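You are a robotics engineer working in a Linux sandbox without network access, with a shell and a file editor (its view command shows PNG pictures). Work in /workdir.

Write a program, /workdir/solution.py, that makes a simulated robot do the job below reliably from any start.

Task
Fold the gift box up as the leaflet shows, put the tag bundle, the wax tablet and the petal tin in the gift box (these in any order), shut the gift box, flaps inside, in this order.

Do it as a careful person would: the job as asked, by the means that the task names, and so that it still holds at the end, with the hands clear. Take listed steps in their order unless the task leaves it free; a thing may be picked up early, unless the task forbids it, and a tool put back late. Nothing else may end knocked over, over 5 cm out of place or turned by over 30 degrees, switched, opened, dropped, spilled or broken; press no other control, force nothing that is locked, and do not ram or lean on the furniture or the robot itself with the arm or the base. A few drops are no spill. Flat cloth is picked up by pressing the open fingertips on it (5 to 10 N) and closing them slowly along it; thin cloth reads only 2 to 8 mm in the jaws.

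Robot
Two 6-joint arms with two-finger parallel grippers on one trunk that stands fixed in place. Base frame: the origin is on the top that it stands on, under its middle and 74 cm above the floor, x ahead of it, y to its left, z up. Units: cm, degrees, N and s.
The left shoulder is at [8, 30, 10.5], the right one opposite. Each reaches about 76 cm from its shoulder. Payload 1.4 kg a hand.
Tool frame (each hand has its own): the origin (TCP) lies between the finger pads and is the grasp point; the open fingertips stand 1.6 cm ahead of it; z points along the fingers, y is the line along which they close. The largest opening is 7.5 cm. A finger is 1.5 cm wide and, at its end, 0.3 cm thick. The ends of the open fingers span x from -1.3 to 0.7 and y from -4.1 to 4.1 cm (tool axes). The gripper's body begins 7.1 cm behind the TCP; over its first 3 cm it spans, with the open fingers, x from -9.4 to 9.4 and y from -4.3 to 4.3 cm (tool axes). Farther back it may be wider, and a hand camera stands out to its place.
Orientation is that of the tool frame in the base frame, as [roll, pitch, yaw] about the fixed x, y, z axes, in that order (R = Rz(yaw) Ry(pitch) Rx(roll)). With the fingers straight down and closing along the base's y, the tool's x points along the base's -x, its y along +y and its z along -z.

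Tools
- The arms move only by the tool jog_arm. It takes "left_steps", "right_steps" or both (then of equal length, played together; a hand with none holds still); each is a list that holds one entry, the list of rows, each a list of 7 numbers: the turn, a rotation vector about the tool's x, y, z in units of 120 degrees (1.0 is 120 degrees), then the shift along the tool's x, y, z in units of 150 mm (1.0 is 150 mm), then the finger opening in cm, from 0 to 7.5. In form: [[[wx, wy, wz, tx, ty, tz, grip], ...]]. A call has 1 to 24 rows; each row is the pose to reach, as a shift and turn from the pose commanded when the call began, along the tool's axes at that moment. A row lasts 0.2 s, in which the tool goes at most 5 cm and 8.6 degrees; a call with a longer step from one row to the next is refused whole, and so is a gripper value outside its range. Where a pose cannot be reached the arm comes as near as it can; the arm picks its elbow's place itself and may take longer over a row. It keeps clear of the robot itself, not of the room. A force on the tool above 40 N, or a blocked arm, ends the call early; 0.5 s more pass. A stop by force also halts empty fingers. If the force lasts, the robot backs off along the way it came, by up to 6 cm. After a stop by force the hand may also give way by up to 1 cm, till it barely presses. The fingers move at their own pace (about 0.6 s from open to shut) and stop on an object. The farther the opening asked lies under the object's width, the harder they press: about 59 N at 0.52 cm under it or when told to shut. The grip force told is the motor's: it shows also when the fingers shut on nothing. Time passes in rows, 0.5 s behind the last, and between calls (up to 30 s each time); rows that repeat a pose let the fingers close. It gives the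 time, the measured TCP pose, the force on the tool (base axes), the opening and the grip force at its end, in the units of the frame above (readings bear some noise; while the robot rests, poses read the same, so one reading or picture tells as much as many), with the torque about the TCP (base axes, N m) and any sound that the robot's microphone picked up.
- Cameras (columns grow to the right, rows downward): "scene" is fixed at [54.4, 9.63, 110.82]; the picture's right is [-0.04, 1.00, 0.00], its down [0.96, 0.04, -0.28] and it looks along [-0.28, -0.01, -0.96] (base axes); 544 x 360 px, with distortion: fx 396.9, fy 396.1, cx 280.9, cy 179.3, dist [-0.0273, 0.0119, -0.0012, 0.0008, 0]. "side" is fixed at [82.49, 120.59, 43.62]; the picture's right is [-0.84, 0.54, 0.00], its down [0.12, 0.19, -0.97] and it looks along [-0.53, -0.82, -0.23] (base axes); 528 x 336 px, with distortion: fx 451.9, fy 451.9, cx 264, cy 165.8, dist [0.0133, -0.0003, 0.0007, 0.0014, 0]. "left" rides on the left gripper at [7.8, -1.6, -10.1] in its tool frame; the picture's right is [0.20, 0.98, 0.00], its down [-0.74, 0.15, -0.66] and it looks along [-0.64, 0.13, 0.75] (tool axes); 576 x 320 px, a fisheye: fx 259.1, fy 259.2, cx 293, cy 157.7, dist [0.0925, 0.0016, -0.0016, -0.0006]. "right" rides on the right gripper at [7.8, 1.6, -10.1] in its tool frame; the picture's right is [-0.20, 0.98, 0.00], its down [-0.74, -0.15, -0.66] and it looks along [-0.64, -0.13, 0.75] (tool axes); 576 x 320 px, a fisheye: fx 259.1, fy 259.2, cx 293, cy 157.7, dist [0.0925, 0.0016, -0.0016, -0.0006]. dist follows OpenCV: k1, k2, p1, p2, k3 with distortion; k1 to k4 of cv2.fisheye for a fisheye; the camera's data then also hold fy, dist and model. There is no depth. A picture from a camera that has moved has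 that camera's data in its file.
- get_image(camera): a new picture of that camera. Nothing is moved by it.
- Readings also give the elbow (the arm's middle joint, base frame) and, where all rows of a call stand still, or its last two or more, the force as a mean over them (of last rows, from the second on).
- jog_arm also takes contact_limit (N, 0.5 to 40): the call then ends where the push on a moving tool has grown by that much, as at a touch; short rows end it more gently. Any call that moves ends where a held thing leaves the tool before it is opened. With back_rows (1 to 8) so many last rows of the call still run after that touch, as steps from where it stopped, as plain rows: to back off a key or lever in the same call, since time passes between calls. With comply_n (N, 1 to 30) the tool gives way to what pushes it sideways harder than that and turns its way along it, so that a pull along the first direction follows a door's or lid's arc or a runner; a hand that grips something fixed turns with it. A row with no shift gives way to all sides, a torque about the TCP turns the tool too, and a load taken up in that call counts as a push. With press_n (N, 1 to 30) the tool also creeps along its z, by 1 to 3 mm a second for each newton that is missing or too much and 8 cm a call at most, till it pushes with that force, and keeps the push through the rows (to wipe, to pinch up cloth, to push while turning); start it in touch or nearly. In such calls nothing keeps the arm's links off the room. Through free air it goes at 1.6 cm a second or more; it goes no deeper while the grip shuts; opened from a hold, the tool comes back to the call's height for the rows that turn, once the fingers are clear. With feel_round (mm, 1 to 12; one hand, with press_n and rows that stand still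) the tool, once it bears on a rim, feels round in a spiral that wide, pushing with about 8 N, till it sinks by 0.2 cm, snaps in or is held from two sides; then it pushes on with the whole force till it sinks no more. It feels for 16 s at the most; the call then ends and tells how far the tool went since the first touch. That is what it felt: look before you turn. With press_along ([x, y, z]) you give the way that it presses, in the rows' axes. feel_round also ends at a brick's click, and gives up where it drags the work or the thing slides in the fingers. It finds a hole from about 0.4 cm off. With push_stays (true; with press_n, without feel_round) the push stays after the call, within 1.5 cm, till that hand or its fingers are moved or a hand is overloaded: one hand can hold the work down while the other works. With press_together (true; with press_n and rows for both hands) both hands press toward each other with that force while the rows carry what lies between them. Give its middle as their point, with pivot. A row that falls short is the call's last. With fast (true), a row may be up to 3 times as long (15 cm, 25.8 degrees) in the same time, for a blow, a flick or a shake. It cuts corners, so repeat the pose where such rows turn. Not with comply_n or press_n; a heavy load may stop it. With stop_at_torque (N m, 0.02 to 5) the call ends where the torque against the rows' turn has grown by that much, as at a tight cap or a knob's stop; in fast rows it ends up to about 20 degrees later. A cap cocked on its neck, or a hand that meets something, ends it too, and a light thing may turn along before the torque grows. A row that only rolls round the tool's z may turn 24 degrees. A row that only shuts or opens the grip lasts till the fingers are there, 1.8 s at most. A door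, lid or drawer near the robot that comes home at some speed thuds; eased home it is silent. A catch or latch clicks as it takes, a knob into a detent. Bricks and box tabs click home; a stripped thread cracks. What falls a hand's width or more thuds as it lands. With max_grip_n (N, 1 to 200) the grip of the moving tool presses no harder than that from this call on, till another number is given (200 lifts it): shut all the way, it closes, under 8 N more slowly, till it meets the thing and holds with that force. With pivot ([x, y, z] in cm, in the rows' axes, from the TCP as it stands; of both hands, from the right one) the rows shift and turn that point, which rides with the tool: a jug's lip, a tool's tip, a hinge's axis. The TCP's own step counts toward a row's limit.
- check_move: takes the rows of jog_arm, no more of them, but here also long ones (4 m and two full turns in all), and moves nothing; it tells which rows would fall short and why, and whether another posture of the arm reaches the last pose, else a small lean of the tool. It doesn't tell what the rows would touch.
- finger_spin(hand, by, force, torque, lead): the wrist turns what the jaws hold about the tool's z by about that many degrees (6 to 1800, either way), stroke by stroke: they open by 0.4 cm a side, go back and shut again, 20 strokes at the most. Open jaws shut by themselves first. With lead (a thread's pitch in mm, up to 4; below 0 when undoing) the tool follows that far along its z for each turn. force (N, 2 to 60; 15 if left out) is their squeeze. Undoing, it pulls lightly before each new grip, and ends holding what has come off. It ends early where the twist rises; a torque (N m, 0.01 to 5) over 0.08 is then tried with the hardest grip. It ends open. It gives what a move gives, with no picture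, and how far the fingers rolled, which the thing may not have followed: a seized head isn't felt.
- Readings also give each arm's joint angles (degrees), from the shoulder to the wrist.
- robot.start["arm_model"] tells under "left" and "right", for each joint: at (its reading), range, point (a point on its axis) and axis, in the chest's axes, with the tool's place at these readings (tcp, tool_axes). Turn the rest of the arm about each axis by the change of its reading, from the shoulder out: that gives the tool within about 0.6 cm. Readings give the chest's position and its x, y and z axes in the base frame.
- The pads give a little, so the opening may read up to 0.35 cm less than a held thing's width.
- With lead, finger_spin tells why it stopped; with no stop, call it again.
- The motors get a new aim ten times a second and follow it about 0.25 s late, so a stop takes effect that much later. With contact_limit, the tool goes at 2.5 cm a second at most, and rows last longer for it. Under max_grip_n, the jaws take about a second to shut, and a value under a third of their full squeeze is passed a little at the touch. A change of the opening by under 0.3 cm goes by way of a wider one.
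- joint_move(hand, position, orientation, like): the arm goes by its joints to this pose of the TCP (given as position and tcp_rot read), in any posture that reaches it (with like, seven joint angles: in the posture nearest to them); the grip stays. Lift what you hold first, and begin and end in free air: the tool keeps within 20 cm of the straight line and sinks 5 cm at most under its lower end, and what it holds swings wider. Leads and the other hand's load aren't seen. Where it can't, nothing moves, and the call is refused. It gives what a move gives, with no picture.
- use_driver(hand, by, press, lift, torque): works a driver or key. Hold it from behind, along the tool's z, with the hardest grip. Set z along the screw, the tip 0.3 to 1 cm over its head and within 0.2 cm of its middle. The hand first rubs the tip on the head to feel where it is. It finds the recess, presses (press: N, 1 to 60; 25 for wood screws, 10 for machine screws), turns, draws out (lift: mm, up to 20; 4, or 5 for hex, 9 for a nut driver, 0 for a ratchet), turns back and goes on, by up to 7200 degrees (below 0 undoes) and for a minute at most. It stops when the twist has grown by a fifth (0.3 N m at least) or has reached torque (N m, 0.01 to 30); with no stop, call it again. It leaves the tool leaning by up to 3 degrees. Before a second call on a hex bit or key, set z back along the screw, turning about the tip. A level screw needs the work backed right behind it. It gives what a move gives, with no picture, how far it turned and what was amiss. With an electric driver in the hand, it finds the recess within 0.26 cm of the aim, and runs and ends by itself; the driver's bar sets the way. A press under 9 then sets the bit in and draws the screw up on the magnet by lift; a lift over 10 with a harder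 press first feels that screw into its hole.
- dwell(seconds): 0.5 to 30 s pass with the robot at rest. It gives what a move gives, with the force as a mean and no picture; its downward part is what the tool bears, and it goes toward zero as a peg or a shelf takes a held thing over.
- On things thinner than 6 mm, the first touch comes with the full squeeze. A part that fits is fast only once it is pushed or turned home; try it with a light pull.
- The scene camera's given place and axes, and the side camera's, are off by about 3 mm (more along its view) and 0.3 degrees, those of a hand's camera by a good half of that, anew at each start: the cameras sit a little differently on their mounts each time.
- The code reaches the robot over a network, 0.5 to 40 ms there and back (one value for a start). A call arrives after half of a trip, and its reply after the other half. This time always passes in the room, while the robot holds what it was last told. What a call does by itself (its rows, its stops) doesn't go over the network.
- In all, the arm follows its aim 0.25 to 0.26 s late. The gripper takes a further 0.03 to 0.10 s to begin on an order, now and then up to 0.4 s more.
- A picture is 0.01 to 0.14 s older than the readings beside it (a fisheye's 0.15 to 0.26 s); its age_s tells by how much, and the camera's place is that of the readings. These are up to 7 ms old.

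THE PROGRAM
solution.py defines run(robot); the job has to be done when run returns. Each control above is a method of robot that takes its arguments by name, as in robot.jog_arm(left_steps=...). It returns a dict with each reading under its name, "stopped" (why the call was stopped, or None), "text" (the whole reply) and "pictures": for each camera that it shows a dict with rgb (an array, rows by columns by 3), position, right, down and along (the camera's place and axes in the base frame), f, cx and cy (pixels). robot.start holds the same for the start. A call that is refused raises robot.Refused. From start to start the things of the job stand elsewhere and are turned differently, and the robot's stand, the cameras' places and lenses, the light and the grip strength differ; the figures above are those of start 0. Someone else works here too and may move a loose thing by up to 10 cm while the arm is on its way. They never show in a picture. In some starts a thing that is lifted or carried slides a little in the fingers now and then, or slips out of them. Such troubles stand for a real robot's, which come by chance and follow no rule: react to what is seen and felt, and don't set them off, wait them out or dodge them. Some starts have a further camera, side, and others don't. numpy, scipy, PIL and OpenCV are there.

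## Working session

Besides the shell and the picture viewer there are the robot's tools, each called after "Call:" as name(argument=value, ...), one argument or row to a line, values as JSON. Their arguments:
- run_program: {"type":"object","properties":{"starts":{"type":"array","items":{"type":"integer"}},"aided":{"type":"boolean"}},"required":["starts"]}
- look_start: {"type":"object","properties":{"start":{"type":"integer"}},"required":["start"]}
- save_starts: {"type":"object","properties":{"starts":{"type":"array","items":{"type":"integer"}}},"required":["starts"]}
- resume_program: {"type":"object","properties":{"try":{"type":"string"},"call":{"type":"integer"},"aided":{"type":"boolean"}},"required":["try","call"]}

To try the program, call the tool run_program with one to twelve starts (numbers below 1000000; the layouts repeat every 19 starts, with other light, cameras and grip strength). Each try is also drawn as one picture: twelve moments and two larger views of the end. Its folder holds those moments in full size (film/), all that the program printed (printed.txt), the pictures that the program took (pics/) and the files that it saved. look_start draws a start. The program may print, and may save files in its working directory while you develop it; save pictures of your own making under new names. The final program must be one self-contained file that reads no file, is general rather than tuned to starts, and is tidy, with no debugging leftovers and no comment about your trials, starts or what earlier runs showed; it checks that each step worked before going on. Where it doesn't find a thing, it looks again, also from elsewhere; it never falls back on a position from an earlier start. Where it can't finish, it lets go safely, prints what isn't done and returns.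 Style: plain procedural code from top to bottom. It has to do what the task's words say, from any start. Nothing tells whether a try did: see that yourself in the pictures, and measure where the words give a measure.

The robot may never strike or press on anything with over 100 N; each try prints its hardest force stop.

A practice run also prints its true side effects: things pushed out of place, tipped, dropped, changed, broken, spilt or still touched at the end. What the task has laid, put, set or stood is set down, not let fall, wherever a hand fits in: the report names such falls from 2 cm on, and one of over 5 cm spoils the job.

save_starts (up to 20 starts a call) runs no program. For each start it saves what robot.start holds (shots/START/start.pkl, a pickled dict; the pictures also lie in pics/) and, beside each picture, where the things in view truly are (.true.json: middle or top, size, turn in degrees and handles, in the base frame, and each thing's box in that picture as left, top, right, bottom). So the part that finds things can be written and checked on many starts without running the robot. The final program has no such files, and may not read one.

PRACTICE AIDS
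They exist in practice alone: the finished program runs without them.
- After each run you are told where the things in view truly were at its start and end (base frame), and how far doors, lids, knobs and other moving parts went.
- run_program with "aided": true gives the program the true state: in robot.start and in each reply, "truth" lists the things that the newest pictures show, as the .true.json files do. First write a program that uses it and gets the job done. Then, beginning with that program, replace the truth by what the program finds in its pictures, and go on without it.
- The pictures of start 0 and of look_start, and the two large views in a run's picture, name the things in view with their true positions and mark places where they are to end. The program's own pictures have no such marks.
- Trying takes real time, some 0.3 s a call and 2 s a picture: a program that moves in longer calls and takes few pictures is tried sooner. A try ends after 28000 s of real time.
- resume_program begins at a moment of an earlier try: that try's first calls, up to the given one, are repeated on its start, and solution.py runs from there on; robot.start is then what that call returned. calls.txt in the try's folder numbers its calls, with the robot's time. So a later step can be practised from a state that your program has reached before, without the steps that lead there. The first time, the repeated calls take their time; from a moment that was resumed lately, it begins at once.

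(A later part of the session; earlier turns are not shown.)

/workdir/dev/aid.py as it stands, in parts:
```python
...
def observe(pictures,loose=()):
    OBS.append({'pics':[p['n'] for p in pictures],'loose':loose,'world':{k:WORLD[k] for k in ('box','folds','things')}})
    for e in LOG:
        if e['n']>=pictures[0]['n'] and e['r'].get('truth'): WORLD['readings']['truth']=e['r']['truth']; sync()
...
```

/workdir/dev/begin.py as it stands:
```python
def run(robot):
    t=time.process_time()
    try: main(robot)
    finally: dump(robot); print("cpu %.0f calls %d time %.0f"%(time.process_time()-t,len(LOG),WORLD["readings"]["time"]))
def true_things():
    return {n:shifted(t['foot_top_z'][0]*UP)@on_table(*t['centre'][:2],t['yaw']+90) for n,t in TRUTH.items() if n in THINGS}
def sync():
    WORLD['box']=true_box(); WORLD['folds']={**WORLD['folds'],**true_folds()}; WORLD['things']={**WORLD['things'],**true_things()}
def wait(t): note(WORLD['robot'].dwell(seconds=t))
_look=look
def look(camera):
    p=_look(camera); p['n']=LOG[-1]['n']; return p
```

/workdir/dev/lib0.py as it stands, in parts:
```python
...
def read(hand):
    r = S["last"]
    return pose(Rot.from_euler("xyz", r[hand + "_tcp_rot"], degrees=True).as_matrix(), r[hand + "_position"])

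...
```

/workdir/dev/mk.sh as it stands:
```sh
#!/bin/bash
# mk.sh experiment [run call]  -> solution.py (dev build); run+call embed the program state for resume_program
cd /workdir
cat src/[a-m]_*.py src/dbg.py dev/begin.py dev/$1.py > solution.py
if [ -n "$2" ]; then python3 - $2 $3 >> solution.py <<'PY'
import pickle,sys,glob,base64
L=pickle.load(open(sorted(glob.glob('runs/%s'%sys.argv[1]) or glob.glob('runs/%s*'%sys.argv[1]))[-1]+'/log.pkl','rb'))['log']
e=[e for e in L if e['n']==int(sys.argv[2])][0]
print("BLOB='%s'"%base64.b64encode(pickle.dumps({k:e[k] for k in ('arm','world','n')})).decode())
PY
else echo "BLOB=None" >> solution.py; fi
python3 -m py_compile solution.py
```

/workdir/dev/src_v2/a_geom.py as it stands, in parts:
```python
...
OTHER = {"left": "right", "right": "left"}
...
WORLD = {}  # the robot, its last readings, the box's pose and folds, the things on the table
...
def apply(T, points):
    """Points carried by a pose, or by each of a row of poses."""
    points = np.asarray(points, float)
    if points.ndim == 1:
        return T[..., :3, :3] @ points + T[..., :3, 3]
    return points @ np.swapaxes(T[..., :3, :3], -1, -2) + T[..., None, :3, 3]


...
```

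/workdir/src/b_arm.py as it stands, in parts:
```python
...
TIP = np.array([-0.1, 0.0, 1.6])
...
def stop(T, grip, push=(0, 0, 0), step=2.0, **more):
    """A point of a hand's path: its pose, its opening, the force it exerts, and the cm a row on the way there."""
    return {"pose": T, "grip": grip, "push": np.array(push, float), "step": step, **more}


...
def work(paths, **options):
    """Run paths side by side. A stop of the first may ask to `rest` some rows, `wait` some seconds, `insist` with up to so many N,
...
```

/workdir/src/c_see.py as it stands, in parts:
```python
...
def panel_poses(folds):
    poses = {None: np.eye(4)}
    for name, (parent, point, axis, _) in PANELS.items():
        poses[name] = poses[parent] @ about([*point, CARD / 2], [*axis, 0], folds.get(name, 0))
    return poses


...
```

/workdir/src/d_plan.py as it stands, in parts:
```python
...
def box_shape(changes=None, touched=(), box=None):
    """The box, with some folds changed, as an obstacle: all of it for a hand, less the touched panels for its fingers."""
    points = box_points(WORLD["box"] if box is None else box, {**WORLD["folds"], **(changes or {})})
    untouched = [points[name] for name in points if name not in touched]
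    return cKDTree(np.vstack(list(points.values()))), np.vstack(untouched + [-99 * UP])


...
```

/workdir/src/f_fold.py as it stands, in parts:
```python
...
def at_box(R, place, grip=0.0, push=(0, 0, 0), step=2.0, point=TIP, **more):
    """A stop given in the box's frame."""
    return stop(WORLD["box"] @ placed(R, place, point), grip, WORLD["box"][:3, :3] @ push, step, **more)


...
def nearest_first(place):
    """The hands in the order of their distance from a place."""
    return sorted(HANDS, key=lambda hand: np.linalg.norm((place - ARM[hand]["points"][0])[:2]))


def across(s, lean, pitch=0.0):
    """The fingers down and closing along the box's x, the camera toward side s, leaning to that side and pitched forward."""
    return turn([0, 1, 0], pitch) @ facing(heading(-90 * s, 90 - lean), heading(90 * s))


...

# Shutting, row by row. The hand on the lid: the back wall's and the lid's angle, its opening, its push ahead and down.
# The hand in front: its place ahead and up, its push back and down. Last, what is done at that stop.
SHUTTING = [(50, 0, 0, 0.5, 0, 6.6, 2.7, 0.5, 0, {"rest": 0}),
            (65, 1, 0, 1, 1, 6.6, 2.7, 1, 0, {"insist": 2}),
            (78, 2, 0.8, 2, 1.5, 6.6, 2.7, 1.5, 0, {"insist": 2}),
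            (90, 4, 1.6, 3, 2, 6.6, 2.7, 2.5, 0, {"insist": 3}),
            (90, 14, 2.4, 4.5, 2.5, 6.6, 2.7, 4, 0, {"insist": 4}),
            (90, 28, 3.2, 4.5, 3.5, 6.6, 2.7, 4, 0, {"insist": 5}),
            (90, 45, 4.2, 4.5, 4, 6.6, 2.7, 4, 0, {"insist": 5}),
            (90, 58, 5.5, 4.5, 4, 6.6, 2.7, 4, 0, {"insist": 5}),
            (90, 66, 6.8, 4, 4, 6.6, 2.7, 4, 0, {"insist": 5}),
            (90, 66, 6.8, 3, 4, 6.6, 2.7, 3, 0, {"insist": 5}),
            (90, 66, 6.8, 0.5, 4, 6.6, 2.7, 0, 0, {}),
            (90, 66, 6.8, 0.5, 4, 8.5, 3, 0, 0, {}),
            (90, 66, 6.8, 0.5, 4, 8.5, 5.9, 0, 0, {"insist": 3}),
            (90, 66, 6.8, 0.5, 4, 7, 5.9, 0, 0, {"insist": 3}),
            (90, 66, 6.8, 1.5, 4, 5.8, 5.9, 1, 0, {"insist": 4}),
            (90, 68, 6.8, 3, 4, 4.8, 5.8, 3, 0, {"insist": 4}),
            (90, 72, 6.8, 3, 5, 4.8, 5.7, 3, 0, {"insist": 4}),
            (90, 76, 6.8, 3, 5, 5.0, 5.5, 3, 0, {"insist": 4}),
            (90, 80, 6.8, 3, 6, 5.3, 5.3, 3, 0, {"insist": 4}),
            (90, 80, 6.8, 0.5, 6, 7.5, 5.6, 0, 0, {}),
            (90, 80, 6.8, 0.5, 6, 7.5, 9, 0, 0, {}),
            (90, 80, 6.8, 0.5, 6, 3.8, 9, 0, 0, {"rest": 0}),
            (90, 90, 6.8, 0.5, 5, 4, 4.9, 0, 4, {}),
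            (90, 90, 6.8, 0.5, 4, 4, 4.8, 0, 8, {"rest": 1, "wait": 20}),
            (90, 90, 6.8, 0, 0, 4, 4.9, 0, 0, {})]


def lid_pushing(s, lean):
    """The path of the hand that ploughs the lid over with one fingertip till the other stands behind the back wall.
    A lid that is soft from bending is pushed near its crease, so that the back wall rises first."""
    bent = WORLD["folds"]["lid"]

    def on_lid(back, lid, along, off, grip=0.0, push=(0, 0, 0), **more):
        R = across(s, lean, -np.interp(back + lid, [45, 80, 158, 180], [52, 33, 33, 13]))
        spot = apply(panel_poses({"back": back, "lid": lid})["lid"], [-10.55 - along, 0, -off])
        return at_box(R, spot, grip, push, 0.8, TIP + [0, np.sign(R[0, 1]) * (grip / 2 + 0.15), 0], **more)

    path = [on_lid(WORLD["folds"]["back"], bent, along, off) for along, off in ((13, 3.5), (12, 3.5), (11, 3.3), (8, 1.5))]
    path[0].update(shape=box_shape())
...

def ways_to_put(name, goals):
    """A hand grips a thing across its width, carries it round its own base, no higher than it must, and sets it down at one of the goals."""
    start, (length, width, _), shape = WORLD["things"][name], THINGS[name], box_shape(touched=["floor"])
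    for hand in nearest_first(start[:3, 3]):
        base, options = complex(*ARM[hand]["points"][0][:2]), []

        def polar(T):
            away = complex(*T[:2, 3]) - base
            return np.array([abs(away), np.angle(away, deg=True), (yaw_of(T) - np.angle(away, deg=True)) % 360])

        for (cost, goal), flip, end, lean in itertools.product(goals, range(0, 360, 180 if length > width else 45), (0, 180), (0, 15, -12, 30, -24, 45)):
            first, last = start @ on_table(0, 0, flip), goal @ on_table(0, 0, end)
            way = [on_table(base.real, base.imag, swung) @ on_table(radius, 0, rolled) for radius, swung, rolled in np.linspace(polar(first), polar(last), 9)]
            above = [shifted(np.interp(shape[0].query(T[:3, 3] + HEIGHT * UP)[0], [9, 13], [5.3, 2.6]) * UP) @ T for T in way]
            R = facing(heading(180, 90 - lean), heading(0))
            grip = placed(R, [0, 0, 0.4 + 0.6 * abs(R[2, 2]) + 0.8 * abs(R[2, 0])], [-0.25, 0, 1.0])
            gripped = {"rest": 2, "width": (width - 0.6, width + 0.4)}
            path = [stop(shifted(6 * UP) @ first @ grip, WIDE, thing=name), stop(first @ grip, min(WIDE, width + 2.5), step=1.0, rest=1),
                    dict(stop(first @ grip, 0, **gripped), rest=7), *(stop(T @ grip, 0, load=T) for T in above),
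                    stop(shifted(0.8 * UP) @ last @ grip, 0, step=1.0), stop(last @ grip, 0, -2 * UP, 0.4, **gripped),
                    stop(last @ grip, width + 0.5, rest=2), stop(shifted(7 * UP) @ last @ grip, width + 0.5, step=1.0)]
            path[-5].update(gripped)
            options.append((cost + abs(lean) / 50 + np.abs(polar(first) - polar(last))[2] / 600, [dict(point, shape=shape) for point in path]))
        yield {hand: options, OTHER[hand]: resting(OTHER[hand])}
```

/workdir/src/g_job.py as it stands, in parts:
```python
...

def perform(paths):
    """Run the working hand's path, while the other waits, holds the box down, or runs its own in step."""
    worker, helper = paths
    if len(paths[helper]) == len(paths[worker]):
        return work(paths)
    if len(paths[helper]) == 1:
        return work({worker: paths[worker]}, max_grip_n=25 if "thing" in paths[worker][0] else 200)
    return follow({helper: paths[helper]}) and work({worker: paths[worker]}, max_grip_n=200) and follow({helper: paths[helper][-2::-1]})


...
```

View /workdir/runs/040_start6/film.png

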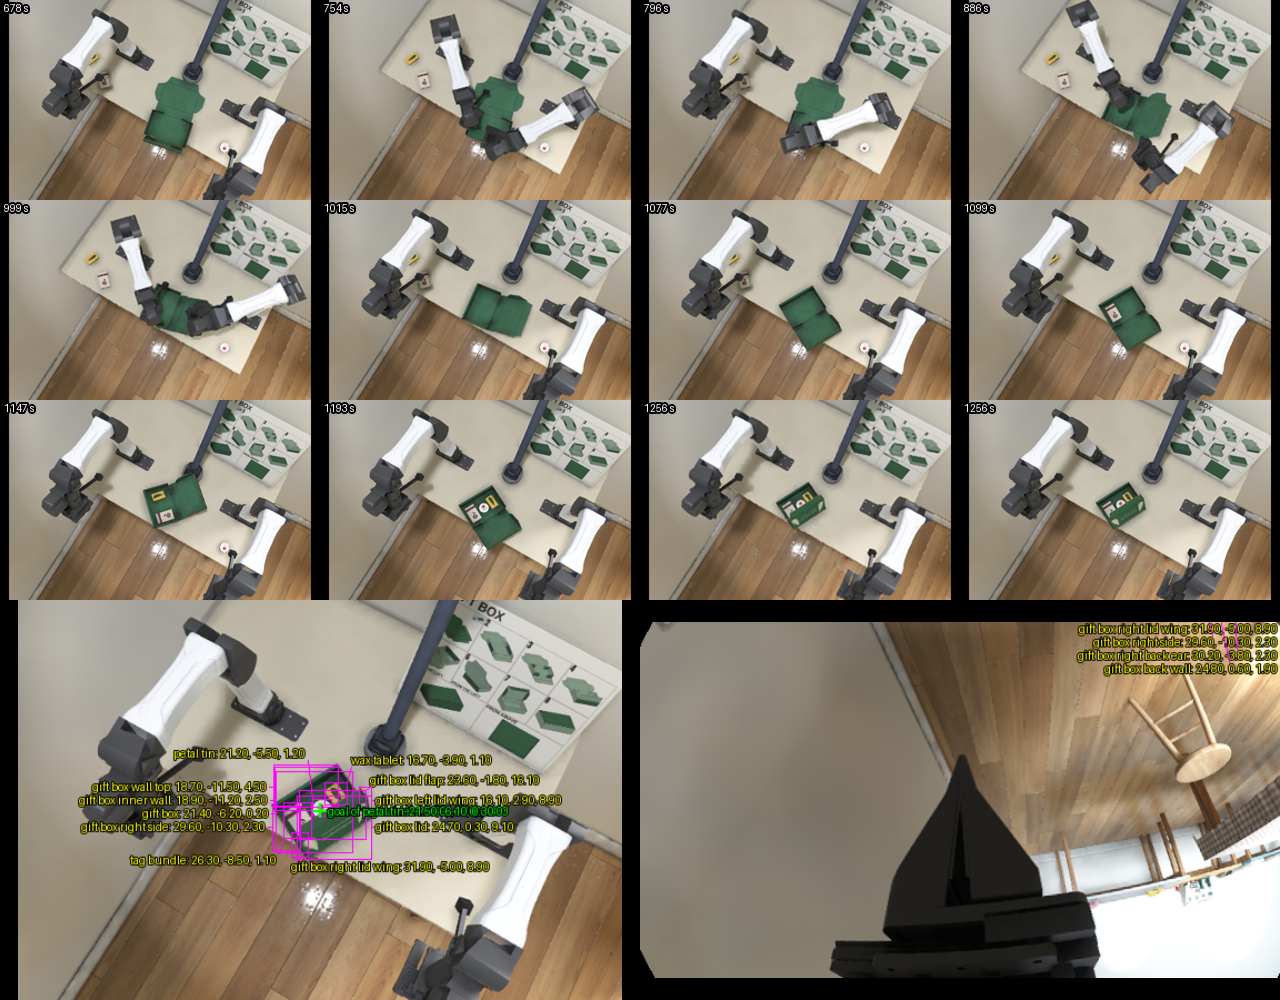

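```bash
cd /workdir && cat src/d_plan.py; tail -40 runs/037*/printed.txt | cut -c1-220
```

```text
# ---------------------------------------------------------------- keeping clear

EASY, IMPOSSIBLE = 2.2, 10.0  # costs of plans

# Balls (x, y, z, radius) that fill a finger (y from its pad outward) and the rest of a hand, in the tool's frame.
FINGER = np.array([[-0.1, 0.2, 1.1, 0.5], [-0.6, 0.3, -0.2, 0.8], [-0.5, 0.5, -1.8, 1.0], [-2.2, 0.5, -1.9, 1.0],
                   [-0.8, 1.0, -4.2, 1.4], [-3.6, 0.9, -3.8, 1.3], [-6.0, 0.7, -5.1, 1.3], [-8.5, 0.5, -5.9, 1.2],
                   [-1.0, 0.6, -6.3, 1.6]])
PALM = np.array([[-0.6, -3, -8, 1.5], [-0.6, 3, -8, 1.5], [-0.6, 0, -8, 1.5], [-8, -3, -8, 1.5], [-8, 3, -8, 1.5],
                 [-8, 0, -8.3, 1.8], [-4.4, -3, -8, 1.5], [-4.4, 3, -8, 1.5], [-4.4, 0, -10.5, 3], [-4.4, 0, -13.5, 3],
                 [-4.4, 0, -16.7, 3.6], [1, 0, -11.3, 0.9], [3.2, 0, -11.3, 1.1], [5.5, 0, -11.3, 1.3]])
MAST = np.array([[0, 0, 1.5, 4.4], [0, 0, 6, 3]] + [[-0.243 * z, 0, 8 + z, 1.8] for z in range(2, 50, 3)])
# Balls that fill the shoulder, upper arm, forearm and wrist in the square posture, from the arm's foot.
LINKS = [np.array([[x, 0, z, radius] for x, z, radius in balls]) for balls in (
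    [(0, 3, 4), (2, 10.5, 4.3)], [(2, z, 3.4) for z in (16, 21, 26, 31)],
    [(2, 37, 4.5), (3, 42.5, 5.4), (7, 43, 4), (11, 43, 3.5), (15, 43, 3.5), (19, 43, 3.5), (23, 43, 4), (26.5, 43, 4.3)],
    [(30.5, 38, 3.6), (30.5, 35.5, 3.3), (33.8, 35.5, 3.7)])]


def carried(T, balls):
    centres = apply(T, balls[..., :3])
    return np.concatenate([centres, np.broadcast_to(balls[..., 3:], centres.shape[:-1] + (1,))], -1)


def hand_balls(hand, grip):
    """The fingers' balls, from the tips back and in pairs, then the rest of the hand's."""
    fingers = np.stack([FINGER, FINGER * [1, -1, 1, 1]], 1).reshape(-1, 4)
    shut = np.vstack([fingers, PALM, [8.3, -1.6 * SIDE[hand], -10.8, 1.7]])
    outward = np.zeros_like(shut)
    outward[:len(fingers), 1] = np.sign(fingers[:, 1]) / 2
    return shut + np.multiply.outer(grip, outward)


def arm_balls(hand, q, grip, truly=True):
    """Balls that fill the hand and then the arm, where they truly are or where the motors think they are."""
    links, foot = link_motions(hand, q + truly * unseen(hand, q)), np.r_[ARM[hand]["points"][0, :2], 0, 0]
    balls = np.concatenate([carried(links[-1] @ ARM[hand]["tool"], hand_balls(hand, grip))]
                           + [carried(T, own + foot) for T, own in zip(links, LINKS)], -2)
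    return balls + truly * np.r_[ARM[hand]["shift"], 0]


HAND = 2 * len(FINGER) + len(PALM) + 1


def gap(a, b):
    """The least distance between two sets of balls."""
    a, b = np.reshape(a, (-1, 4)), np.reshape(b, (-1, 4))
    return (cdist(a[:, :3], b[:, :3]) - a[:, 3:] - b[:, 3]).min(initial=99.0)


def self_gap(hand, q, grip):
    balls = arm_balls(hand, np.atleast_2d(q), grip, False)
    own = np.linalg.norm(balls[:, :HAND, None, :3] - balls[:, None, HAND:HAND + 11, :3], axis=3)
    return min(gap(balls, MAST), (own - balls[:, :HAND, None, 3] - balls[:, None, HAND:HAND + 11, 3]).min())


def box_points(box, folds):
    """Points all over the card, panel by panel."""
    poses = panel_poses(folds)
    return {name: apply(box @ poses[name], GRIDS[name]) for name in PANELS}


def box_shape(changes=None, touched=(), box=None):
    """The box, with some folds changed, as an obstacle: all of it for a hand, less the touched panels for its fingers."""
    points = box_points(WORLD["box"] if box is None else box, {**WORLD["folds"], **(changes or {})})
    untouched = [points[name] for name in points if name not in touched]
    return cKDTree(np.vstack(list(points.values()))), np.vstack(untouched + [-99 * UP])


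def swept(folds, touched=()):
    """The shape that the box sweeps on its way through folds."""
    shapes = [box_shape(each, touched) for each in folds]
    return cKDTree(np.unique(np.vstack([tree.data for tree, _ in shapes]), axis=0)), np.unique(np.vstack([rest for _, rest in shapes]), axis=0)


def finger_gap(T, grip, points):
    x, y, z = apply(inverse(T), points).T
    y = np.abs(y) - grip / 2
    thickness = np.minimum(0.76 - 0.29 * z, 2.2)
    slope = 0.75 * (z - np.interp(x, [-9.4, -6, -4, -2, -0.7, 0.7], [-5, -3.9, -2.4, 0, 1.6, 3.4]))
    return np.max([-y, y - thickness, x - 0.6, -9.4 - x, z - 1.6, -7.1 - z, slope], axis=0).min()


def filling(name):
    """Balls that fill a thing, in its own frame."""
    length, width, height = THINGS[name]
    spots = [(x, y) for x in np.linspace(-1, 1, 5) * (length / 2 - 0.9) for y in np.linspace(-1, 1, 3) * (width / 2 - 0.9)]
    return np.array([[x, y, height - 0.9, 1.0] for x, y in spots if length > width or np.hypot(x, y) < width / 2 - 0.6])


def thing_balls(but=()):
    """Balls that fill the things and the plates that the arms stand on."""
    plates = [[*(ARM[hand]["points"][0][:2] + [0, y]), -4.5, 5.5] for hand in HANDS for y in (-7.5, -4, 4, 7.5)]
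    return np.vstack([plates] + [carried(T, filling(name)) for name, T in WORLD["things"].items() if name not in but])


def box_gap(shape, balls):
    return min(9, (shape[0].query(balls[:, :3], distance_upper_bound=9)[0] - balls[:, 3]).min())


def margins(hand, path, qs):
    """How much room a path leaves to each kind of obstacle, in units of what is just comfortable; the quick checks come first."""
    grip, thing = np.array([point["grip"] for point in path]), path[0].get("thing")
    yield "joints", min(room(hand, qs).min() - 2, 100 - np.abs(np.diff(qs, axis=0)).max(initial=0)) / 8
    balls = arm_balls(hand, qs, grip)
    ahead, aside, height = np.moveaxis(apply(inverse(WORLD["table"]), balls[..., :3]), -1, 0)
    yield "table", (np.maximum(ahead, height) - balls[..., 3])[:, 4:HAND].min() / 0.7
    behind, right, left = WORLD["bounds"]
    yield "walls", (np.min([ahead + height / 2 - behind, aside - right, left - aside], axis=0) - balls[..., 3]).min()
    yield "itself", (self_gap(hand, qs, grip) - 1) / 1.5
    yield "things", gap(balls[:, :HAND], thing_balls([thing])) / 0.8
    shaped = [(point, own[len(FINGER) * 2:]) for point, own in zip(path, balls) if "shape" in point]
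    yield "palm", min([box_gap(point["shape"], own) for point, own in shaped] + [9])
    yield "fingers", min([finger_gap(point["pose"], point["grip"], point["shape"][1]) for point, _ in shaped] + [9]) / 0.4
    loads = [(point["shape"], own, carried(point["load"], filling(thing))) for point, own in shaped if "load" in point]
    yield "load", min([min(box_gap(shape, load), gap(load, [*MAST, own[len(PALM) + 1]]) / 4) for shape, own, load in loads] + [9]) / 0.3


def strain(margin):
    return np.exp(-max(margin, -3)) + (IMPOSSIBLE + 2) * (margin < 0)


def path_joints(hand, path):
    return joints_for(hand, np.array([point["pose"] for point in path]))


def is_near(hand, point):
    D = ARM[hand]["there"] - point["pose"]
    return np.linalg.norm(D[:3, 3]) < 2.5 and np.linalg.norm(D[:3, :3]) < 0.25


def shortlist(hand, options, count):
    """The best few of the possible (cost, path) options, with what they cost once their lack of room is counted."""
    best, ARM[hand]["there"] = [], aimed(hand)
    options = [(cost - (len(path) > 1 and is_near(hand, path[0])), path) for cost, path in options]
    for cost, path in sorted(options, key=lambda option: option[0]):
        limit = best[-1][0] if len(best) == count else IMPOSSIBLE
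        if cost > limit:
            break
        for _, margin in margins(hand, path, path_joints(hand, path)):
            cost += strain(margin)
            if cost > limit:
                break
        else:
            best = sorted(best + [(cost, path)], key=lambda option: option[0])[:count]
    return best


def both_ways(hand, path):
    """An arm's balls at each stop of a path: where they truly are, and where the motors think they are."""
    return np.array([arm_balls(hand, path_joints(hand, path), np.array([point["grip"] for point in path]), truly) for truly in (True, False)])


def arms_gap(first, second):
    """The least gap between two arms; paths of the same length are run side by side."""
    if first.shape == second.shape:
        return min(gap(a, b) for a, b in zip(np.concatenate(first), np.concatenate(second)))
    return min(gap(a, b) for a, b in zip(first, second))


def choose(options):
    """The pair of paths, one of each hand's options, that leaves most room, and its cost."""
    lists, best = [], (np.inf, None)
    for hand, count in zip(options, (24, 150)):
        lists.append([(cost, path, both_ways(hand, path)) for cost, path in shortlist(hand, options[hand], count)])
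        if not lists[-1]:
            return best
    for first, second in sorted(itertools.product(*lists), key=lambda pair: pair[0][0] + pair[1][0]):
        if first[0] + second[0] > best[0] - 0.1:
            break
        cost = first[0] + second[0] + strain((arms_gap(first[2], second[2]) - 1) / 2)
        if cost < best[0]:
            best = (cost, dict(zip(options, (first[1], second[1]))))
    return best


def cheapest(plans):
    """The first easy one of the (cost, plan) pairs, or else the best."""
    best = (np.inf, None)
    for count, plan in enumerate(plans):
        best = min(best, plan, key=lambda option: option[0])
        if best[0] < min(EASY + 0.15 * count, IMPOSSIBLE):
            break
    return best


def reach(hand, goal):
    """Swing a hand through free air to a stop, by the shortest way found that keeps clear."""
    first, last, grip = ARM[hand]["aim"], joints_for(hand, goal["pose"]), max(goal["grip"], ARM[hand]["grip"])
    if np.abs(first - last).max() < 0.5 and goal["grip"] == ARM[hand]["grip"]:
        return True
    other, shape, chance = both_ways(OTHER[hand], [here(OTHER[hand])]), box_shape(), np.random.default_rng(0)

    def leeway(qs):
        path = [stop(T, grip, shape=shape) for T in true_pose(hand, qs)]
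        for name, margin in margins(hand, path, qs):
            yield margin / {"joints": 1, "walls": 1, "fingers": 4}.get(name, 2)
        yield (arms_gap(both_ways(hand, path), other) - 1) / 2

    def cost_of(way, limit):
        way = [first, *way]
        qs = np.vstack([np.linspace(a, b, 2 + int(np.abs((b - a) * [1, 1, 1, 0.7, 0.6, 0.4]).max() / 4)) for a, b in zip(way, way[1:])])
        cost = len(qs) / 80
        for margin, allowance in zip(leeway(qs), allowances):
            cost += strain(margin + allowance)
            if cost > limit:
                break
        return cost

    allowances = [max(0, 0.1 - min(ends)) for ends in zip(leeway(first[None]), leeway(last[None]))]
    raised = [[joints_for(hand, shifted(height * UP) @ true_pose(hand, q)) for q in (first, last)] for height in (5, 10, 16)]
    ways = [[last]] + [way + [last] for a, b in raised for way in ([a], [b], [a, b], [a, ARM[hand]["home"], b])]
    ways += [[(first + last) / 2 + chance.normal([0, -5, -15, 0, 0, 0], [20, 12, 15, 20, 15, 25]), last] for _ in range(200)]
    best = (np.inf, None)
    for count, way in enumerate(ways):
        best = min(best, (cost_of(way, best[0]), way), key=lambda option: option[0])
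        if best[0] < min(1.5 + count / 12, IMPOSSIBLE):
            break
    if best[0] > 4: print("   reach", hand, "%.1f" % best[0])  # DEV
    if not swing(hand, best[1], goal["grip"]):
        return False
    miss = between(chain(hand, last)[0], read_pose(hand))
    if np.linalg.norm(miss[:3]) > 0.8 or np.linalg.norm(miss[3:]) > 2:
        print("   resync", hand, miss)  # DEV
        ARM[hand]["told"] = ARM[hand]["told"] @ nudge(miss)
        return follow({hand: [goal]}, rest=1)
    return True
PLAN shut 0.64 | r az-0 dip45 cam90 | l az-171 dip55 cam93 | gap 2.9
[315]   i: box(0.1 0.2 1.6) FE-=90 BE+=86 BE-=86 FW=90 WT=78 IW=101 BW=53 LID=42 FLAP=75 W+=84 W-=84 | r tip(-8.8 0.0 5.5) d(0.3 0.0 0.4) F(-3 0 -4) | l tip(6.4 -0.3 3.7) d(-0.1 0.2 -0.2) F(3 5 -2)
[316]   i: box(-0.0 0.1 1.1) BE+=88 BE-=88 BW=75 LID=56 | r tip(-7.0 0.1 5.0) d(0.6 0.0 0.3) F(-4 3 0) w1.96 | l tip(6.4 -0.3 4.1) d(-0.2 -0.1 0.3) F(1 1 -5)
[317]   i: box(-0.0 0.0 1.6) BW=78 LID=62 | r tip(-6.9 0.2 4.7) d(0.1 0.0 0.2) F(-6 3 3) w3.00 | l tip(6.4 -0.2 4.0) d(-0.3 -0.0 0.2) F(4 5 0)
[318]   i: box(-0.0 0.0 1.6) BW=82 LID=60 W+=85 W-=85 | r tip(-6.9 0.1 4.6) d(-0.1 -0.1 -0.3) F(-3 -1 1) w4.01 | l tip(6.4 -0.4 4.0) d(-0.2 -0.1 0.2) F(4 5 -0)
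[319]   i: box(0.0 -0.0 2.0) BE+=90 BE-=90 BW=91 LID=58 | r tip(-6.4 0.1 4.2) d(-0.3 -0.1 -0.5) F(-7 2 1) w5.48 | l tip(6.4 -0.3 4.0) d(-0.3 -0.1 0.2) F(4 4 -0)
[320]   i: box(0.1 0.1 1.1) LID=62 | r tip(-5.9 0.2 4.2) d(-0.5 0.1 -0.5) F(-6 2 -1) w6.77 | l tip(6.5 -0.4 3.8) d(-0.0 -0.2 -0.0) F(1 3 -1)
[321]   i: box(0.2 0.1 2.0) LID=64 | r tip(-4.6 0.2 4.7) d(-0.1 0.1 -0.2) F(-6 4 -1) w6.77 | l tip(6.4 -0.3 3.8) d(-0.1 0.0 0.0) F(2 -2 -2)
[322]   i: box(0.2 0.1 2.0) LID=66 | r tip(-4.2 0.1 4.7) d(-0.3 0.1 -0.2) F(-6 4 -0) w6.77 | l tip(6.5 -0.4 3.8) d(0.0 -0.1 -0.1) F(1 -2 -1)
[325] nest: box(0.2 0.1 2.0) FE+=90 BE+=90 BE-=90 FW=90 WT=78 IW=100 BW=91 LID=66 FLAP=75 W+=86 W-=86 | r tip(-4.2 0.1 4.7) d(-0.3 0.1 -0.2) F(-6 4 -0) w6.77 | l tip(6.5 -0.4 3.8) d(0.0 -0.1 -0.1) F(1 -2 -1)
[327] A up: box(0.2 0.1 2.0) LID=67 | r tip(-4.2 0.1 4.6) d(-0.2 0.1 -0.3) F(-4 2 1) w6.79 | l tip(8.3 -0.5 6.4) d(-0.0 -0.1 -0.1) F(-2 1 -4)
[330] tuck: box(0.3 -0.0 2.0) BW=90 LID=66 FLAP=112 | r tip(-3.5 0.0 5.1) d(0.6 -0.2 0.2) F(-4 1 -1) w6.79 | l tip(4.4 0.0 6.4) d(-0.3 0.2 0.0) F(6 4 -2)
[333] lower: box(1.0 0.1 2.0) BW=91 LID=71 FLAP=124 | r tip(-3.3 -0.0 4.8) d(1.3 -0.1 0.4) F(-7 4 2) w6.69 | l tip(4.1 -0.2 5.2) d(-0.2 0.0 -0.0) F(2 0 2)
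[336] over: box(0.8 -0.0 2.0) BE+=89 BE-=89 BW=85 LID=80 FLAP=91 | r tip(-4.4 -0.1 4.5) d(-0.0 -0.3 0.1) F(2 1 1) w6.67 | l tip(3.5 -0.2 7.4) d(0.1 -0.1 0.0) F(0 -1 4)
[337] press: box(0.6 0.2 2.0) BE+=92 BE-=92 BW=90 LID=94 FLAP=86 W+=88 W-=88 | r tip(-4.0 -0.0 3.5) d(0.1 -0.0 -0.4) F(-5 3 1) w6.38 | l tip(4.4 -0.4 3.9) d(0.7 -0.1 -1.1) F(-2 -0 9)
[338] press2: box(0.6 0.2 2.0) | r tip(-4.0 -0.0 3.5) d(0.1 -0.0 -0.4) F(-4 3 -0) w6.38 | l tip(4.5 -0.4 3.9) d(0.7 -0.1 -1.2) F(-1 -2 8)
[339] B off: box(0.6 0.2 2.1) S+=90 S-=90 | l tip(4.5 -0.4 3.9) d(0.7 -0.1 -1.2) F(0 -3 7)
[341] off: box(2.2 0.9 3.3) FE+=90 BE+=89 BE-=89 S-=90 FW=90 WT=78 IW=100 BW=87 LID=93 FLAP=86 W+=88 W-=88
[348] end: box(2.2 0.9 3.3) FE+=90 BE+=89 S-=90 FW=90 WT=78 IW=100 BW=87 LID=93 FLAP=86 W+=88 W-=88
```

```bash
cd /workdir && python3 - <<'E'
import re
s=open('src/f_fold.py').read()
a=s.index('# Shutting, row by row'); b=s.index('def ways_to_put')
new='''# Shutting, row by row. The hand on the lid: the back wall's and the lid's angle, its opening, its push ahead and down.
# The hand in front: its place ahead and up, its push back and down. Last, what is done at that stop.
PLOUGHING = [(50, 0, 0, 0.5, 0, 6.6, 2.7, 0.5, 0, {"rest": 0}),
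             (65, 1, 0, 1, 1, 6.6, 2.7, 1, 0, {"insist": 2}),
             (78, 2, 0.8, 2, 1.5, 6.6, 2.7, 1.5, 0, {"insist": 2}),
             (90, 4, 1.6, 3, 2, 6.6, 2.7, 2.5, 0, {"insist": 3}),
             (90, 14, 2.4, 4.5, 2.5, 6.6, 2.7, 4, 0, {"insist": 4}),
             (90, 28, 3.2, 4.5, 3.5, 6.6, 2.7, 4, 0, {"insist": 5}),
             (90, 45, 4.2, 4.5, 4, 6.6, 2.7, 4, 0, {"insist": 5}),
             (90, 58, 5.5, 4.5, 4, 6.6, 2.7, 4, 0, {"insist": 5}),
             (90, 66, 6.8, 4, 4, 6.6, 2.7, 4, 0, {"insist": 5}),
             (90, 66, 6.8, 3, 4, 6.6, 2.7, 3, 0, {"insist": 5}),
             (90, 66, 6.2, 0.5, 4, 6.6, 2.7, 0, 0, {}),
             (90, 66, 6.2, 0.5, 4, 9, 3.5, 0, 0, {}),
             (90, 66, 6.2, 0.5, 4, 8.5, 9, 0, 0, {"rest": 2})]
LIFTING = [(90, 62, 6.2, 0.5, 0, 8.5, 9, 0, 0, {"rest": 2}), PLOUGHING[-1]]
PRESSING = [(90, 80, 6.2, 0.5, 6, 3.8, 9, 0, 0, {"rest": 0}),
            (90, 90, 6.2, 0.5, 5, 3.8, 4.9, 0, 4, {}),
            (90, 90, 6.2, 0.5, 4, 3.8, 4.8, 0, 8, {"rest": 1, "wait": 20}),
            (90, 90, 6.8, 0, 0, 3.8, 4.9, 0, 0, {}),
            (85, 60, 6.8, 0, 0, 3.8, 9, 0, 0, {})]


def tucking(lid, flap):
    """Rows in which the fingertip in front meets the middle of the flap, turns it past the front wall and takes it down behind it."""
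    def on_flap(lid, flap, off=0.0):
        return apply(panel_poses({"back": 90, "lid": lid, "flap": flap})["flap"], [-24.3, 0, -0.25 - off])[::2]

    return [(90, 66, 6.2, 0.5, 4, *on_flap(lid, flap, 1.2), 0, 0, {"insist": 2}),
            (90, 66, 6.2, 0.5, 4, *on_flap(lid, flap, 0.5), 0, 0, {"insist": 2}),
            (90, 66, 6.2, 1.5, 4, *on_flap(lid, flap), 1.5, 0, {"insist": 2}),
            (90, 66, 6.2, 5, 4, *on_flap(lid, flap + 15), 5, 1, {"insist": 2}),
            (90, 66, 6.2, 8, 4, *on_flap(lid, 110), 8, 1.5, {"insist": 3}),
            (90, 68, 6.2, 9, 4, *on_flap(lid / 2 + 34, 120), 9, 2, {"insist": 5}),
            (90, 73, 6.2, 9, 5, *on_flap(72, 118), 9, 2.5, {"insist": 5}),
            (90, 79, 6.2, 9, 6, *on_flap(77, 113), 9, 3, {"insist": 5}),
            (90, 80, 6.2, 5, 6, *on_flap(78, 105), 5, 3, {"insist": 4}),
            (90, 80, 6.2, 0.5, 6, 7.5, 5.2, 0, 0, {}),
            (90, 80, 6.2, 0.5, 6, 8.5, 9, 0, 0, {"rest": 2})]


def on_lid(stance, back, lid, along, off, grip=0.0, push=(0, 0, 0), **more):
    R = across(*stance, -np.interp(back + lid, [45, 80, 145, 180], [52, 33, 33, 13]))
    spot = apply(panel_poses({"back": back, "lid": lid})["lid"], [-10.55 - along, 0, -off])
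    return at_box(R, spot, grip, push, 0.8, TIP + [0, np.sign(R[0, 1]) * (grip / 2 + 0.15), 0], stance=stance, **more)


def lid_path(stance, rows, bent=0.0):
    """One fingertip ploughs the lid over till the other stands behind the back wall.
    A lid that is soft from being bent is pushed near its crease, so that the back wall rises first."""
    return [on_lid(stance, back, max(lid, min(66, bent + lid / 4)), np.interp(lid, [28, 66], [np.interp(bent, [8, 30], [6, 1.5]), 6]), 0,
                   grip, [ahead, 0, -down], **more) for back, lid, grip, ahead, down, *_, more in rows]


def in_front(stance, x, z, back=0.0, down=0.0):
    return at_box(across(*stance, 33), [x, 0, z], 0, [-back, 0, -down], 1.0, stance=stance)


def front_path(stance, rows):
    return [in_front(stance, *row[5:9]) for row in rows]


def ways_to_shut():
    """One hand brings the lid over, while the other backs the front wall, tucks the flap in and presses the lid home."""
    back, lid, flap = (WORLD["folds"][name] for name in ("back", "lid", "flap"))
    rows = [(max(back, first), *row) for first, *row in PLOUGHING] + tucking(66, flap) + PRESSING
    behind, ahead = [], []
    for stance in itertools.product((1, -1), (0, 15, 30)):
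        path = [on_lid(stance, back, lid, along, off) for along, off in ((13, 3.5), (12, 3.5), (11, 3.3), (8, 1.5))] + lid_path(stance, rows, lid)
        path[0].update(shape=box_shape())
        behind.append((stance[1] / 40, path))
        ahead.append((stance[1] / 40, [in_front(stance, x, z) for x, z in ((9, 8), (8, 2.7), (6.6, 2.7), (6.6, 2.7))] + front_path(stance, rows)))
    for hand in nearest_first(apply(WORLD["box"], [-18, 0, 0])):
        yield {hand: behind, OTHER[hand]: ahead}


'''
open('src/f_fold.py','w').write(s[:a]+new+s[b:])
s=open('src/g_job.py').read()
s=s.replace('''def perform(paths):''','''def shut_lid(paths):
    """Plough the lid over, tuck its flap in till it is seen to be behind the front wall, and only then press the lid home."""
    behind, ahead = paths

    def run_rows(rows):
        return work({behind: lid_path(paths[behind][0]["stance"], rows), ahead: front_path(paths[ahead][0]["stance"], rows)})

    def look_at_flap(lid, flap):
        WORLD["folds"] = {**WORLD["folds"], "back": 90, "lid": lid, "flap": flap}
        observe([look(ahead), look(behind)], ["lid", "flap"])
        return WORLD["folds"]["lid"], WORLD["folds"]["flap"]

    resting_angle = WORLD["folds"]["flap"]
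    going = work({hand: path[:4 + len(PLOUGHING)] for hand, path in paths.items()})
    for _ in range(4):
        going = going and run_rows(tucking(*look_at_flap(65, resting_angle)))
        if going and sum(look_at_flap(79, 80)) > 160:
            return run_rows(PRESSING)
        going = going and run_rows(LIFTING)
    return False


def perform(paths):''').replace("        return work(paths)\n","        return shut_lid(paths)\n")
open('src/g_job.py','w').write(s)
E
dev/mk.sh aid 040 473
```

```text
(no output)
```

Call:
resume_program(
  try="040_start6",
  call=473,
  aided=true,
)

```text
start 6: the program ran to its end; ended at 1363 s after 134 calls; force stops 0; side effects: none; picture: runs/041_start6/film.png
truly, at the start (base frame, cm): gift box middle [18.5, -9.0, 0.2], turned 89.0 degrees; tag bundle middle [24.5, -36.4, 0.8], turned -45.0 degrees; gift box inside top [18.3, -9.0, 0.3], turned 89.0 degrees; wax tablet middle [17.9, -48.0, 0.8], turned -111.0 degrees; petal tin middle [17.5, 13.9, 0.9], turned -156.0 degrees; gift box left front ear middle [26.8, -20.5, 0.2], turned to -0.0 degrees (shut 90.0, open 0.0); gift box inner wall middle [31.8, -9.3, 0.2], turned to -0.0 degrees (shut 90.0, open 0.0); gift box wall top middle [29.4, -9.3, 0.2], turned to -0.0 degrees (shut 90.0, open 0.0); gift box left side middle [18.2, -20.3, 0.2], turned to 0.0 degrees (shut 90.0, open 0.0); gift box front wall middle [26.9, -9.2, 0.2], turned to -0.0 degrees (shut 90.0, open 0.0); gift box right front ear middle [27.3, 2.1, 0.2], turned to -0.0 degrees (shut 90.0, open 0.0); gift box left back ear middle [9.8, -20.1, 0.2], turned to 0.0 degrees (shut 90.0, open 0.0); gift box right side middle [18.7, 2.3, 0.2], turned to 0.0 degrees (shut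 90.0, open 0.0); gift box back wall middle [10.0, -8.8, 0.2], turned to -0.0 degrees (shut 90.0, open 0.0); gift box left lid wing middle [1.6, -18.9, 0.2], turned to 0.0 degrees (shut 90.0, open 0.0); gift box right back ear middle [10.4, 2.5, 0.2], turned to 0.0 degrees (shut 90.0, open 0.0)
truly, at the end (base frame, cm): gift box middle [19.0, -14.2, 0.2], turned -25.0 degrees; tag bundle middle [24.0, -16.5, 1.1], turned -25.0 degrees; wax tablet middle [14.2, -12.2, 1.1], turned -24.0 degrees; petal tin middle [18.9, -13.5, 1.2], turned 153.0 degrees; gift box right lid wing middle [27.2, -17.6, 4.1], turned to 86.9 degrees (shut 90.0, open 0.0); gift box right side middle [27.4, -18.1, 2.3], turned to 88.8 degrees (shut 90.0, open 0.0); gift box right back ear middle [27.7, -11.7, 2.3], turned to 89.2 degrees (shut 90.0, open 0.0); gift box lid flap middle [16.9, -18.8, 5.0], turned to 91.5 degrees (shut 90.0, open 0.0); gift box lid middle [19.4, -13.4, 5.6], turned to 82.7 degrees (shut 90.0, open 0.0); gift box wall top middle [16.5, -19.6, 4.5], turned to 85.4 degrees (shut 90.0, open 0.0); gift box inner wall middle [16.7, -19.3, 2.4], turned to 93.6 degrees (shut 90.0, open 0.0); gift box front wall middle [16.4, -19.9, 2.3], turned to 89.3 degrees (shut 90.0, open 0.0); gift box back wall middle [21.8, -8.4, 2.3], turned to 85.9 degrees (shut 90.0, open 0.0); gift box left front ear middle [10.7, -16.9, 2.4], turned to 89.5 degrees (shut 90.0, open 0.0); gift box left lid wing middle [11.2, -10.2, 4.1], turned to 86.9 degrees (shut 90.0, open 0.0); gift box left back ear middle [15.5, -6.0, 2.3], turned to 89.2 degrees (shut 90.0, open 0.0)
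truly, parts that move: gift box left front ear turns from 90 (shut) to 0 (open) degrees: -0 at the start, -0 to 89.7 on the way, 89.5 at the end; gift box inner wall turns from 90 (shut) to 0 (open) degrees: -0 at the start, -0 to 103.6 on the way, 93.6 at the end; gift box wall top turns from 90 (shut) to 0 (open) degrees: -0 at the start, -0 to 85.5 on the way, 85.4 at the end; gift box left side turns from 90 (shut) to 0 (open) degrees: 0 at the start, 0 to 88.8 on the way, 88.8 at the end; gift box front wall turns from 90 (shut) to 0 (open) degrees: -0 at the start, -0 to 90.4 on the way, 89.3 at the end; gift box right front ear turns from 90 (shut) to 0 (open) degrees: -0 at the start, -0 to 89.8 on the way, 89.5 at the end; gift box left back ear turns from 90 (shut) to 0 (open) degrees: 0 at the start, 0 to 90.1 on the way, 89.2 at the end; gift box right side turns from 90 (shut) to 0 (open) degrees: 0 at the start, 0 to 88.8 on the way, 88.8 at the end
-0.0 5.2) d(1.1 0.2 0.6) F(-0 -4 5) w6.17 | r tip(4.3 -0.7 4.2) d(0.7 -0.4 -0.5) F(-2 1 2)
[580]   11: box(2.0 0.4 0.5) FLAP=10 | l tip(-4.4 -0.1 5.0) d(1.0 0.2 0.4) F(1 -1 8) w6.19 | r tip(7.4 -0.8 8.4) d(0.8 -0.3 -0.6) F(-2 -4 -6)
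[583]   1: box(1.0 0.3 1.0) LID=66 FLAP=36 | l tip(-5.0 -0.1 5.7) d(-0.1 0.1 -0.2) F(3 6 2) w6.16 | r tip(7.8 -0.4 8.8) d(0.3 0.1 -0.2) F(-3 -3 -4)
[584]   2: box(1.0 0.3 1.0) LID=72 | l tip(-4.7 -0.3 5.0) d(0.1 -0.1 -0.5) F(-3 -4 -0) w6.18 | r tip(7.7 -0.4 9.0) d(0.2 0.1 0.0) F(4 1 -2)
[587]   1: BW=89 LID=74 | l tip(-4.1 -0.4 4.5) d(-0.4 -0.4 -1.0) F(-4 -5 -0) w6.17 | r tip(7.6 -0.0 8.8) d(0.3 -0.0 -0.2) F(3 -3 -3)
[588]   2: | l tip(-4.1 -0.3 4.6) d(-0.4 -0.3 -1.0) F(-1 -2 -2) w6.18 | r tip(7.3 0.0 8.4) d(0.2 0.0 0.2) F(3 2 3)
[589]   3: | l tip(-4.0 -0.5 4.7) d(-0.2 -0.4 -0.9) F(-0 -0 -2) w6.18 | r tip(7.0 0.2 7.9) d(0.1 0.2 0.1) F(3 3 2)
[590]   4: box(0.4 0.1 -0.0) BW=87 LID=72 FLAP=50 | l tip(-3.6 -0.3 5.2) d(0.6 -0.2 -0.3) F(-2 -2 -3) w6.16 | r tip(6.0 0.3 7.5) d(-0.4 0.3 0.3) F(3 0 3)
[591]   5: box(0.4 0.1 -0.0) BW=84 LID=74 FLAP=111 | l tip(-3.6 -0.3 5.2) d(0.5 -0.2 -0.3) F(-3 -1 -3) w6.23 | r tip(4.2 -0.1 6.2) d(-0.4 -0.0 0.3) F(6 0 3)
[592]   6: box(0.4 -0.1 0.0) tilt1 FLAP=118 | l tip(-3.5 -0.3 5.4) d(0.6 -0.5 -0.0) F(-7 -3 -5) w6.21 | r tip(3.9 -0.1 6.2) d(-0.3 -0.2 0.0) F(7 1 -4)
[593]   7: box(0.7 0.0 0.5) tilt1 FLAP=120 | l tip(-3.5 -0.3 5.3) d(0.7 -0.3 0.2) F(-9 -6 -1) w6.21 | r tip(3.9 -0.1 5.8) d(-0.1 -0.0 0.0) F(3 -2 -2)
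[594]   8: box(0.8 0.1 0.5) BW=88 LID=76 FLAP=116 | l tip(-3.3 -0.3 4.9) d(0.9 -0.2 0.3) F(-8 -5 1) w6.20 | r tip(4.3 0.2 4.7) d(0.0 0.3 -0.1) F(1 -0 2)
[595]   9: box(0.8 0.1 0.5) BW=86 LID=80 FLAP=100 | l tip(-3.8 -0.0 4.7) d(0.4 0.0 0.1) F(-5 -6 2) w6.18 | r tip(4.9 0.1 4.4) d(0.3 0.2 -0.3) F(-0 2 2)
   [596] right hand short: row 3 (row 3: the arm would meet the robot's body; short by 0.9 cm and 1.0 degrees)
[596]   11: box(0.8 0.1 0.3) LID=82 FLAP=92 | l tip(-3.8 -0.2 4.5) d(0.0 0.0 0.0) F(-2 -1 3) w6.18 | r tip(6.2 -0.6 4.9) d(0.0 0.0 0.0) F(-2 -0 -3)
   FAILED
   [600] right hand short: row 1 (row 1: the arm would meet the robot's body; short by 2.0 cm and 2.0 degrees)
   resync left [-0.24  0.11 -1.85 -6.13  0.68  1.44]
[607] after shut the lid: FE-=90 BE+=89 BE-=89 S+=89 FW=89 WT=85 IW=94 BW=86 LID=83 FLAP=92 W+=87 W-=87
PLAN shut the lid inf
   rehearse [22. -4.] -85 [0.5]
PLAN move the box within reach inf
Not done: could not shut the lid.
RESULT False
cpu 3 calls 134 time 1363
```

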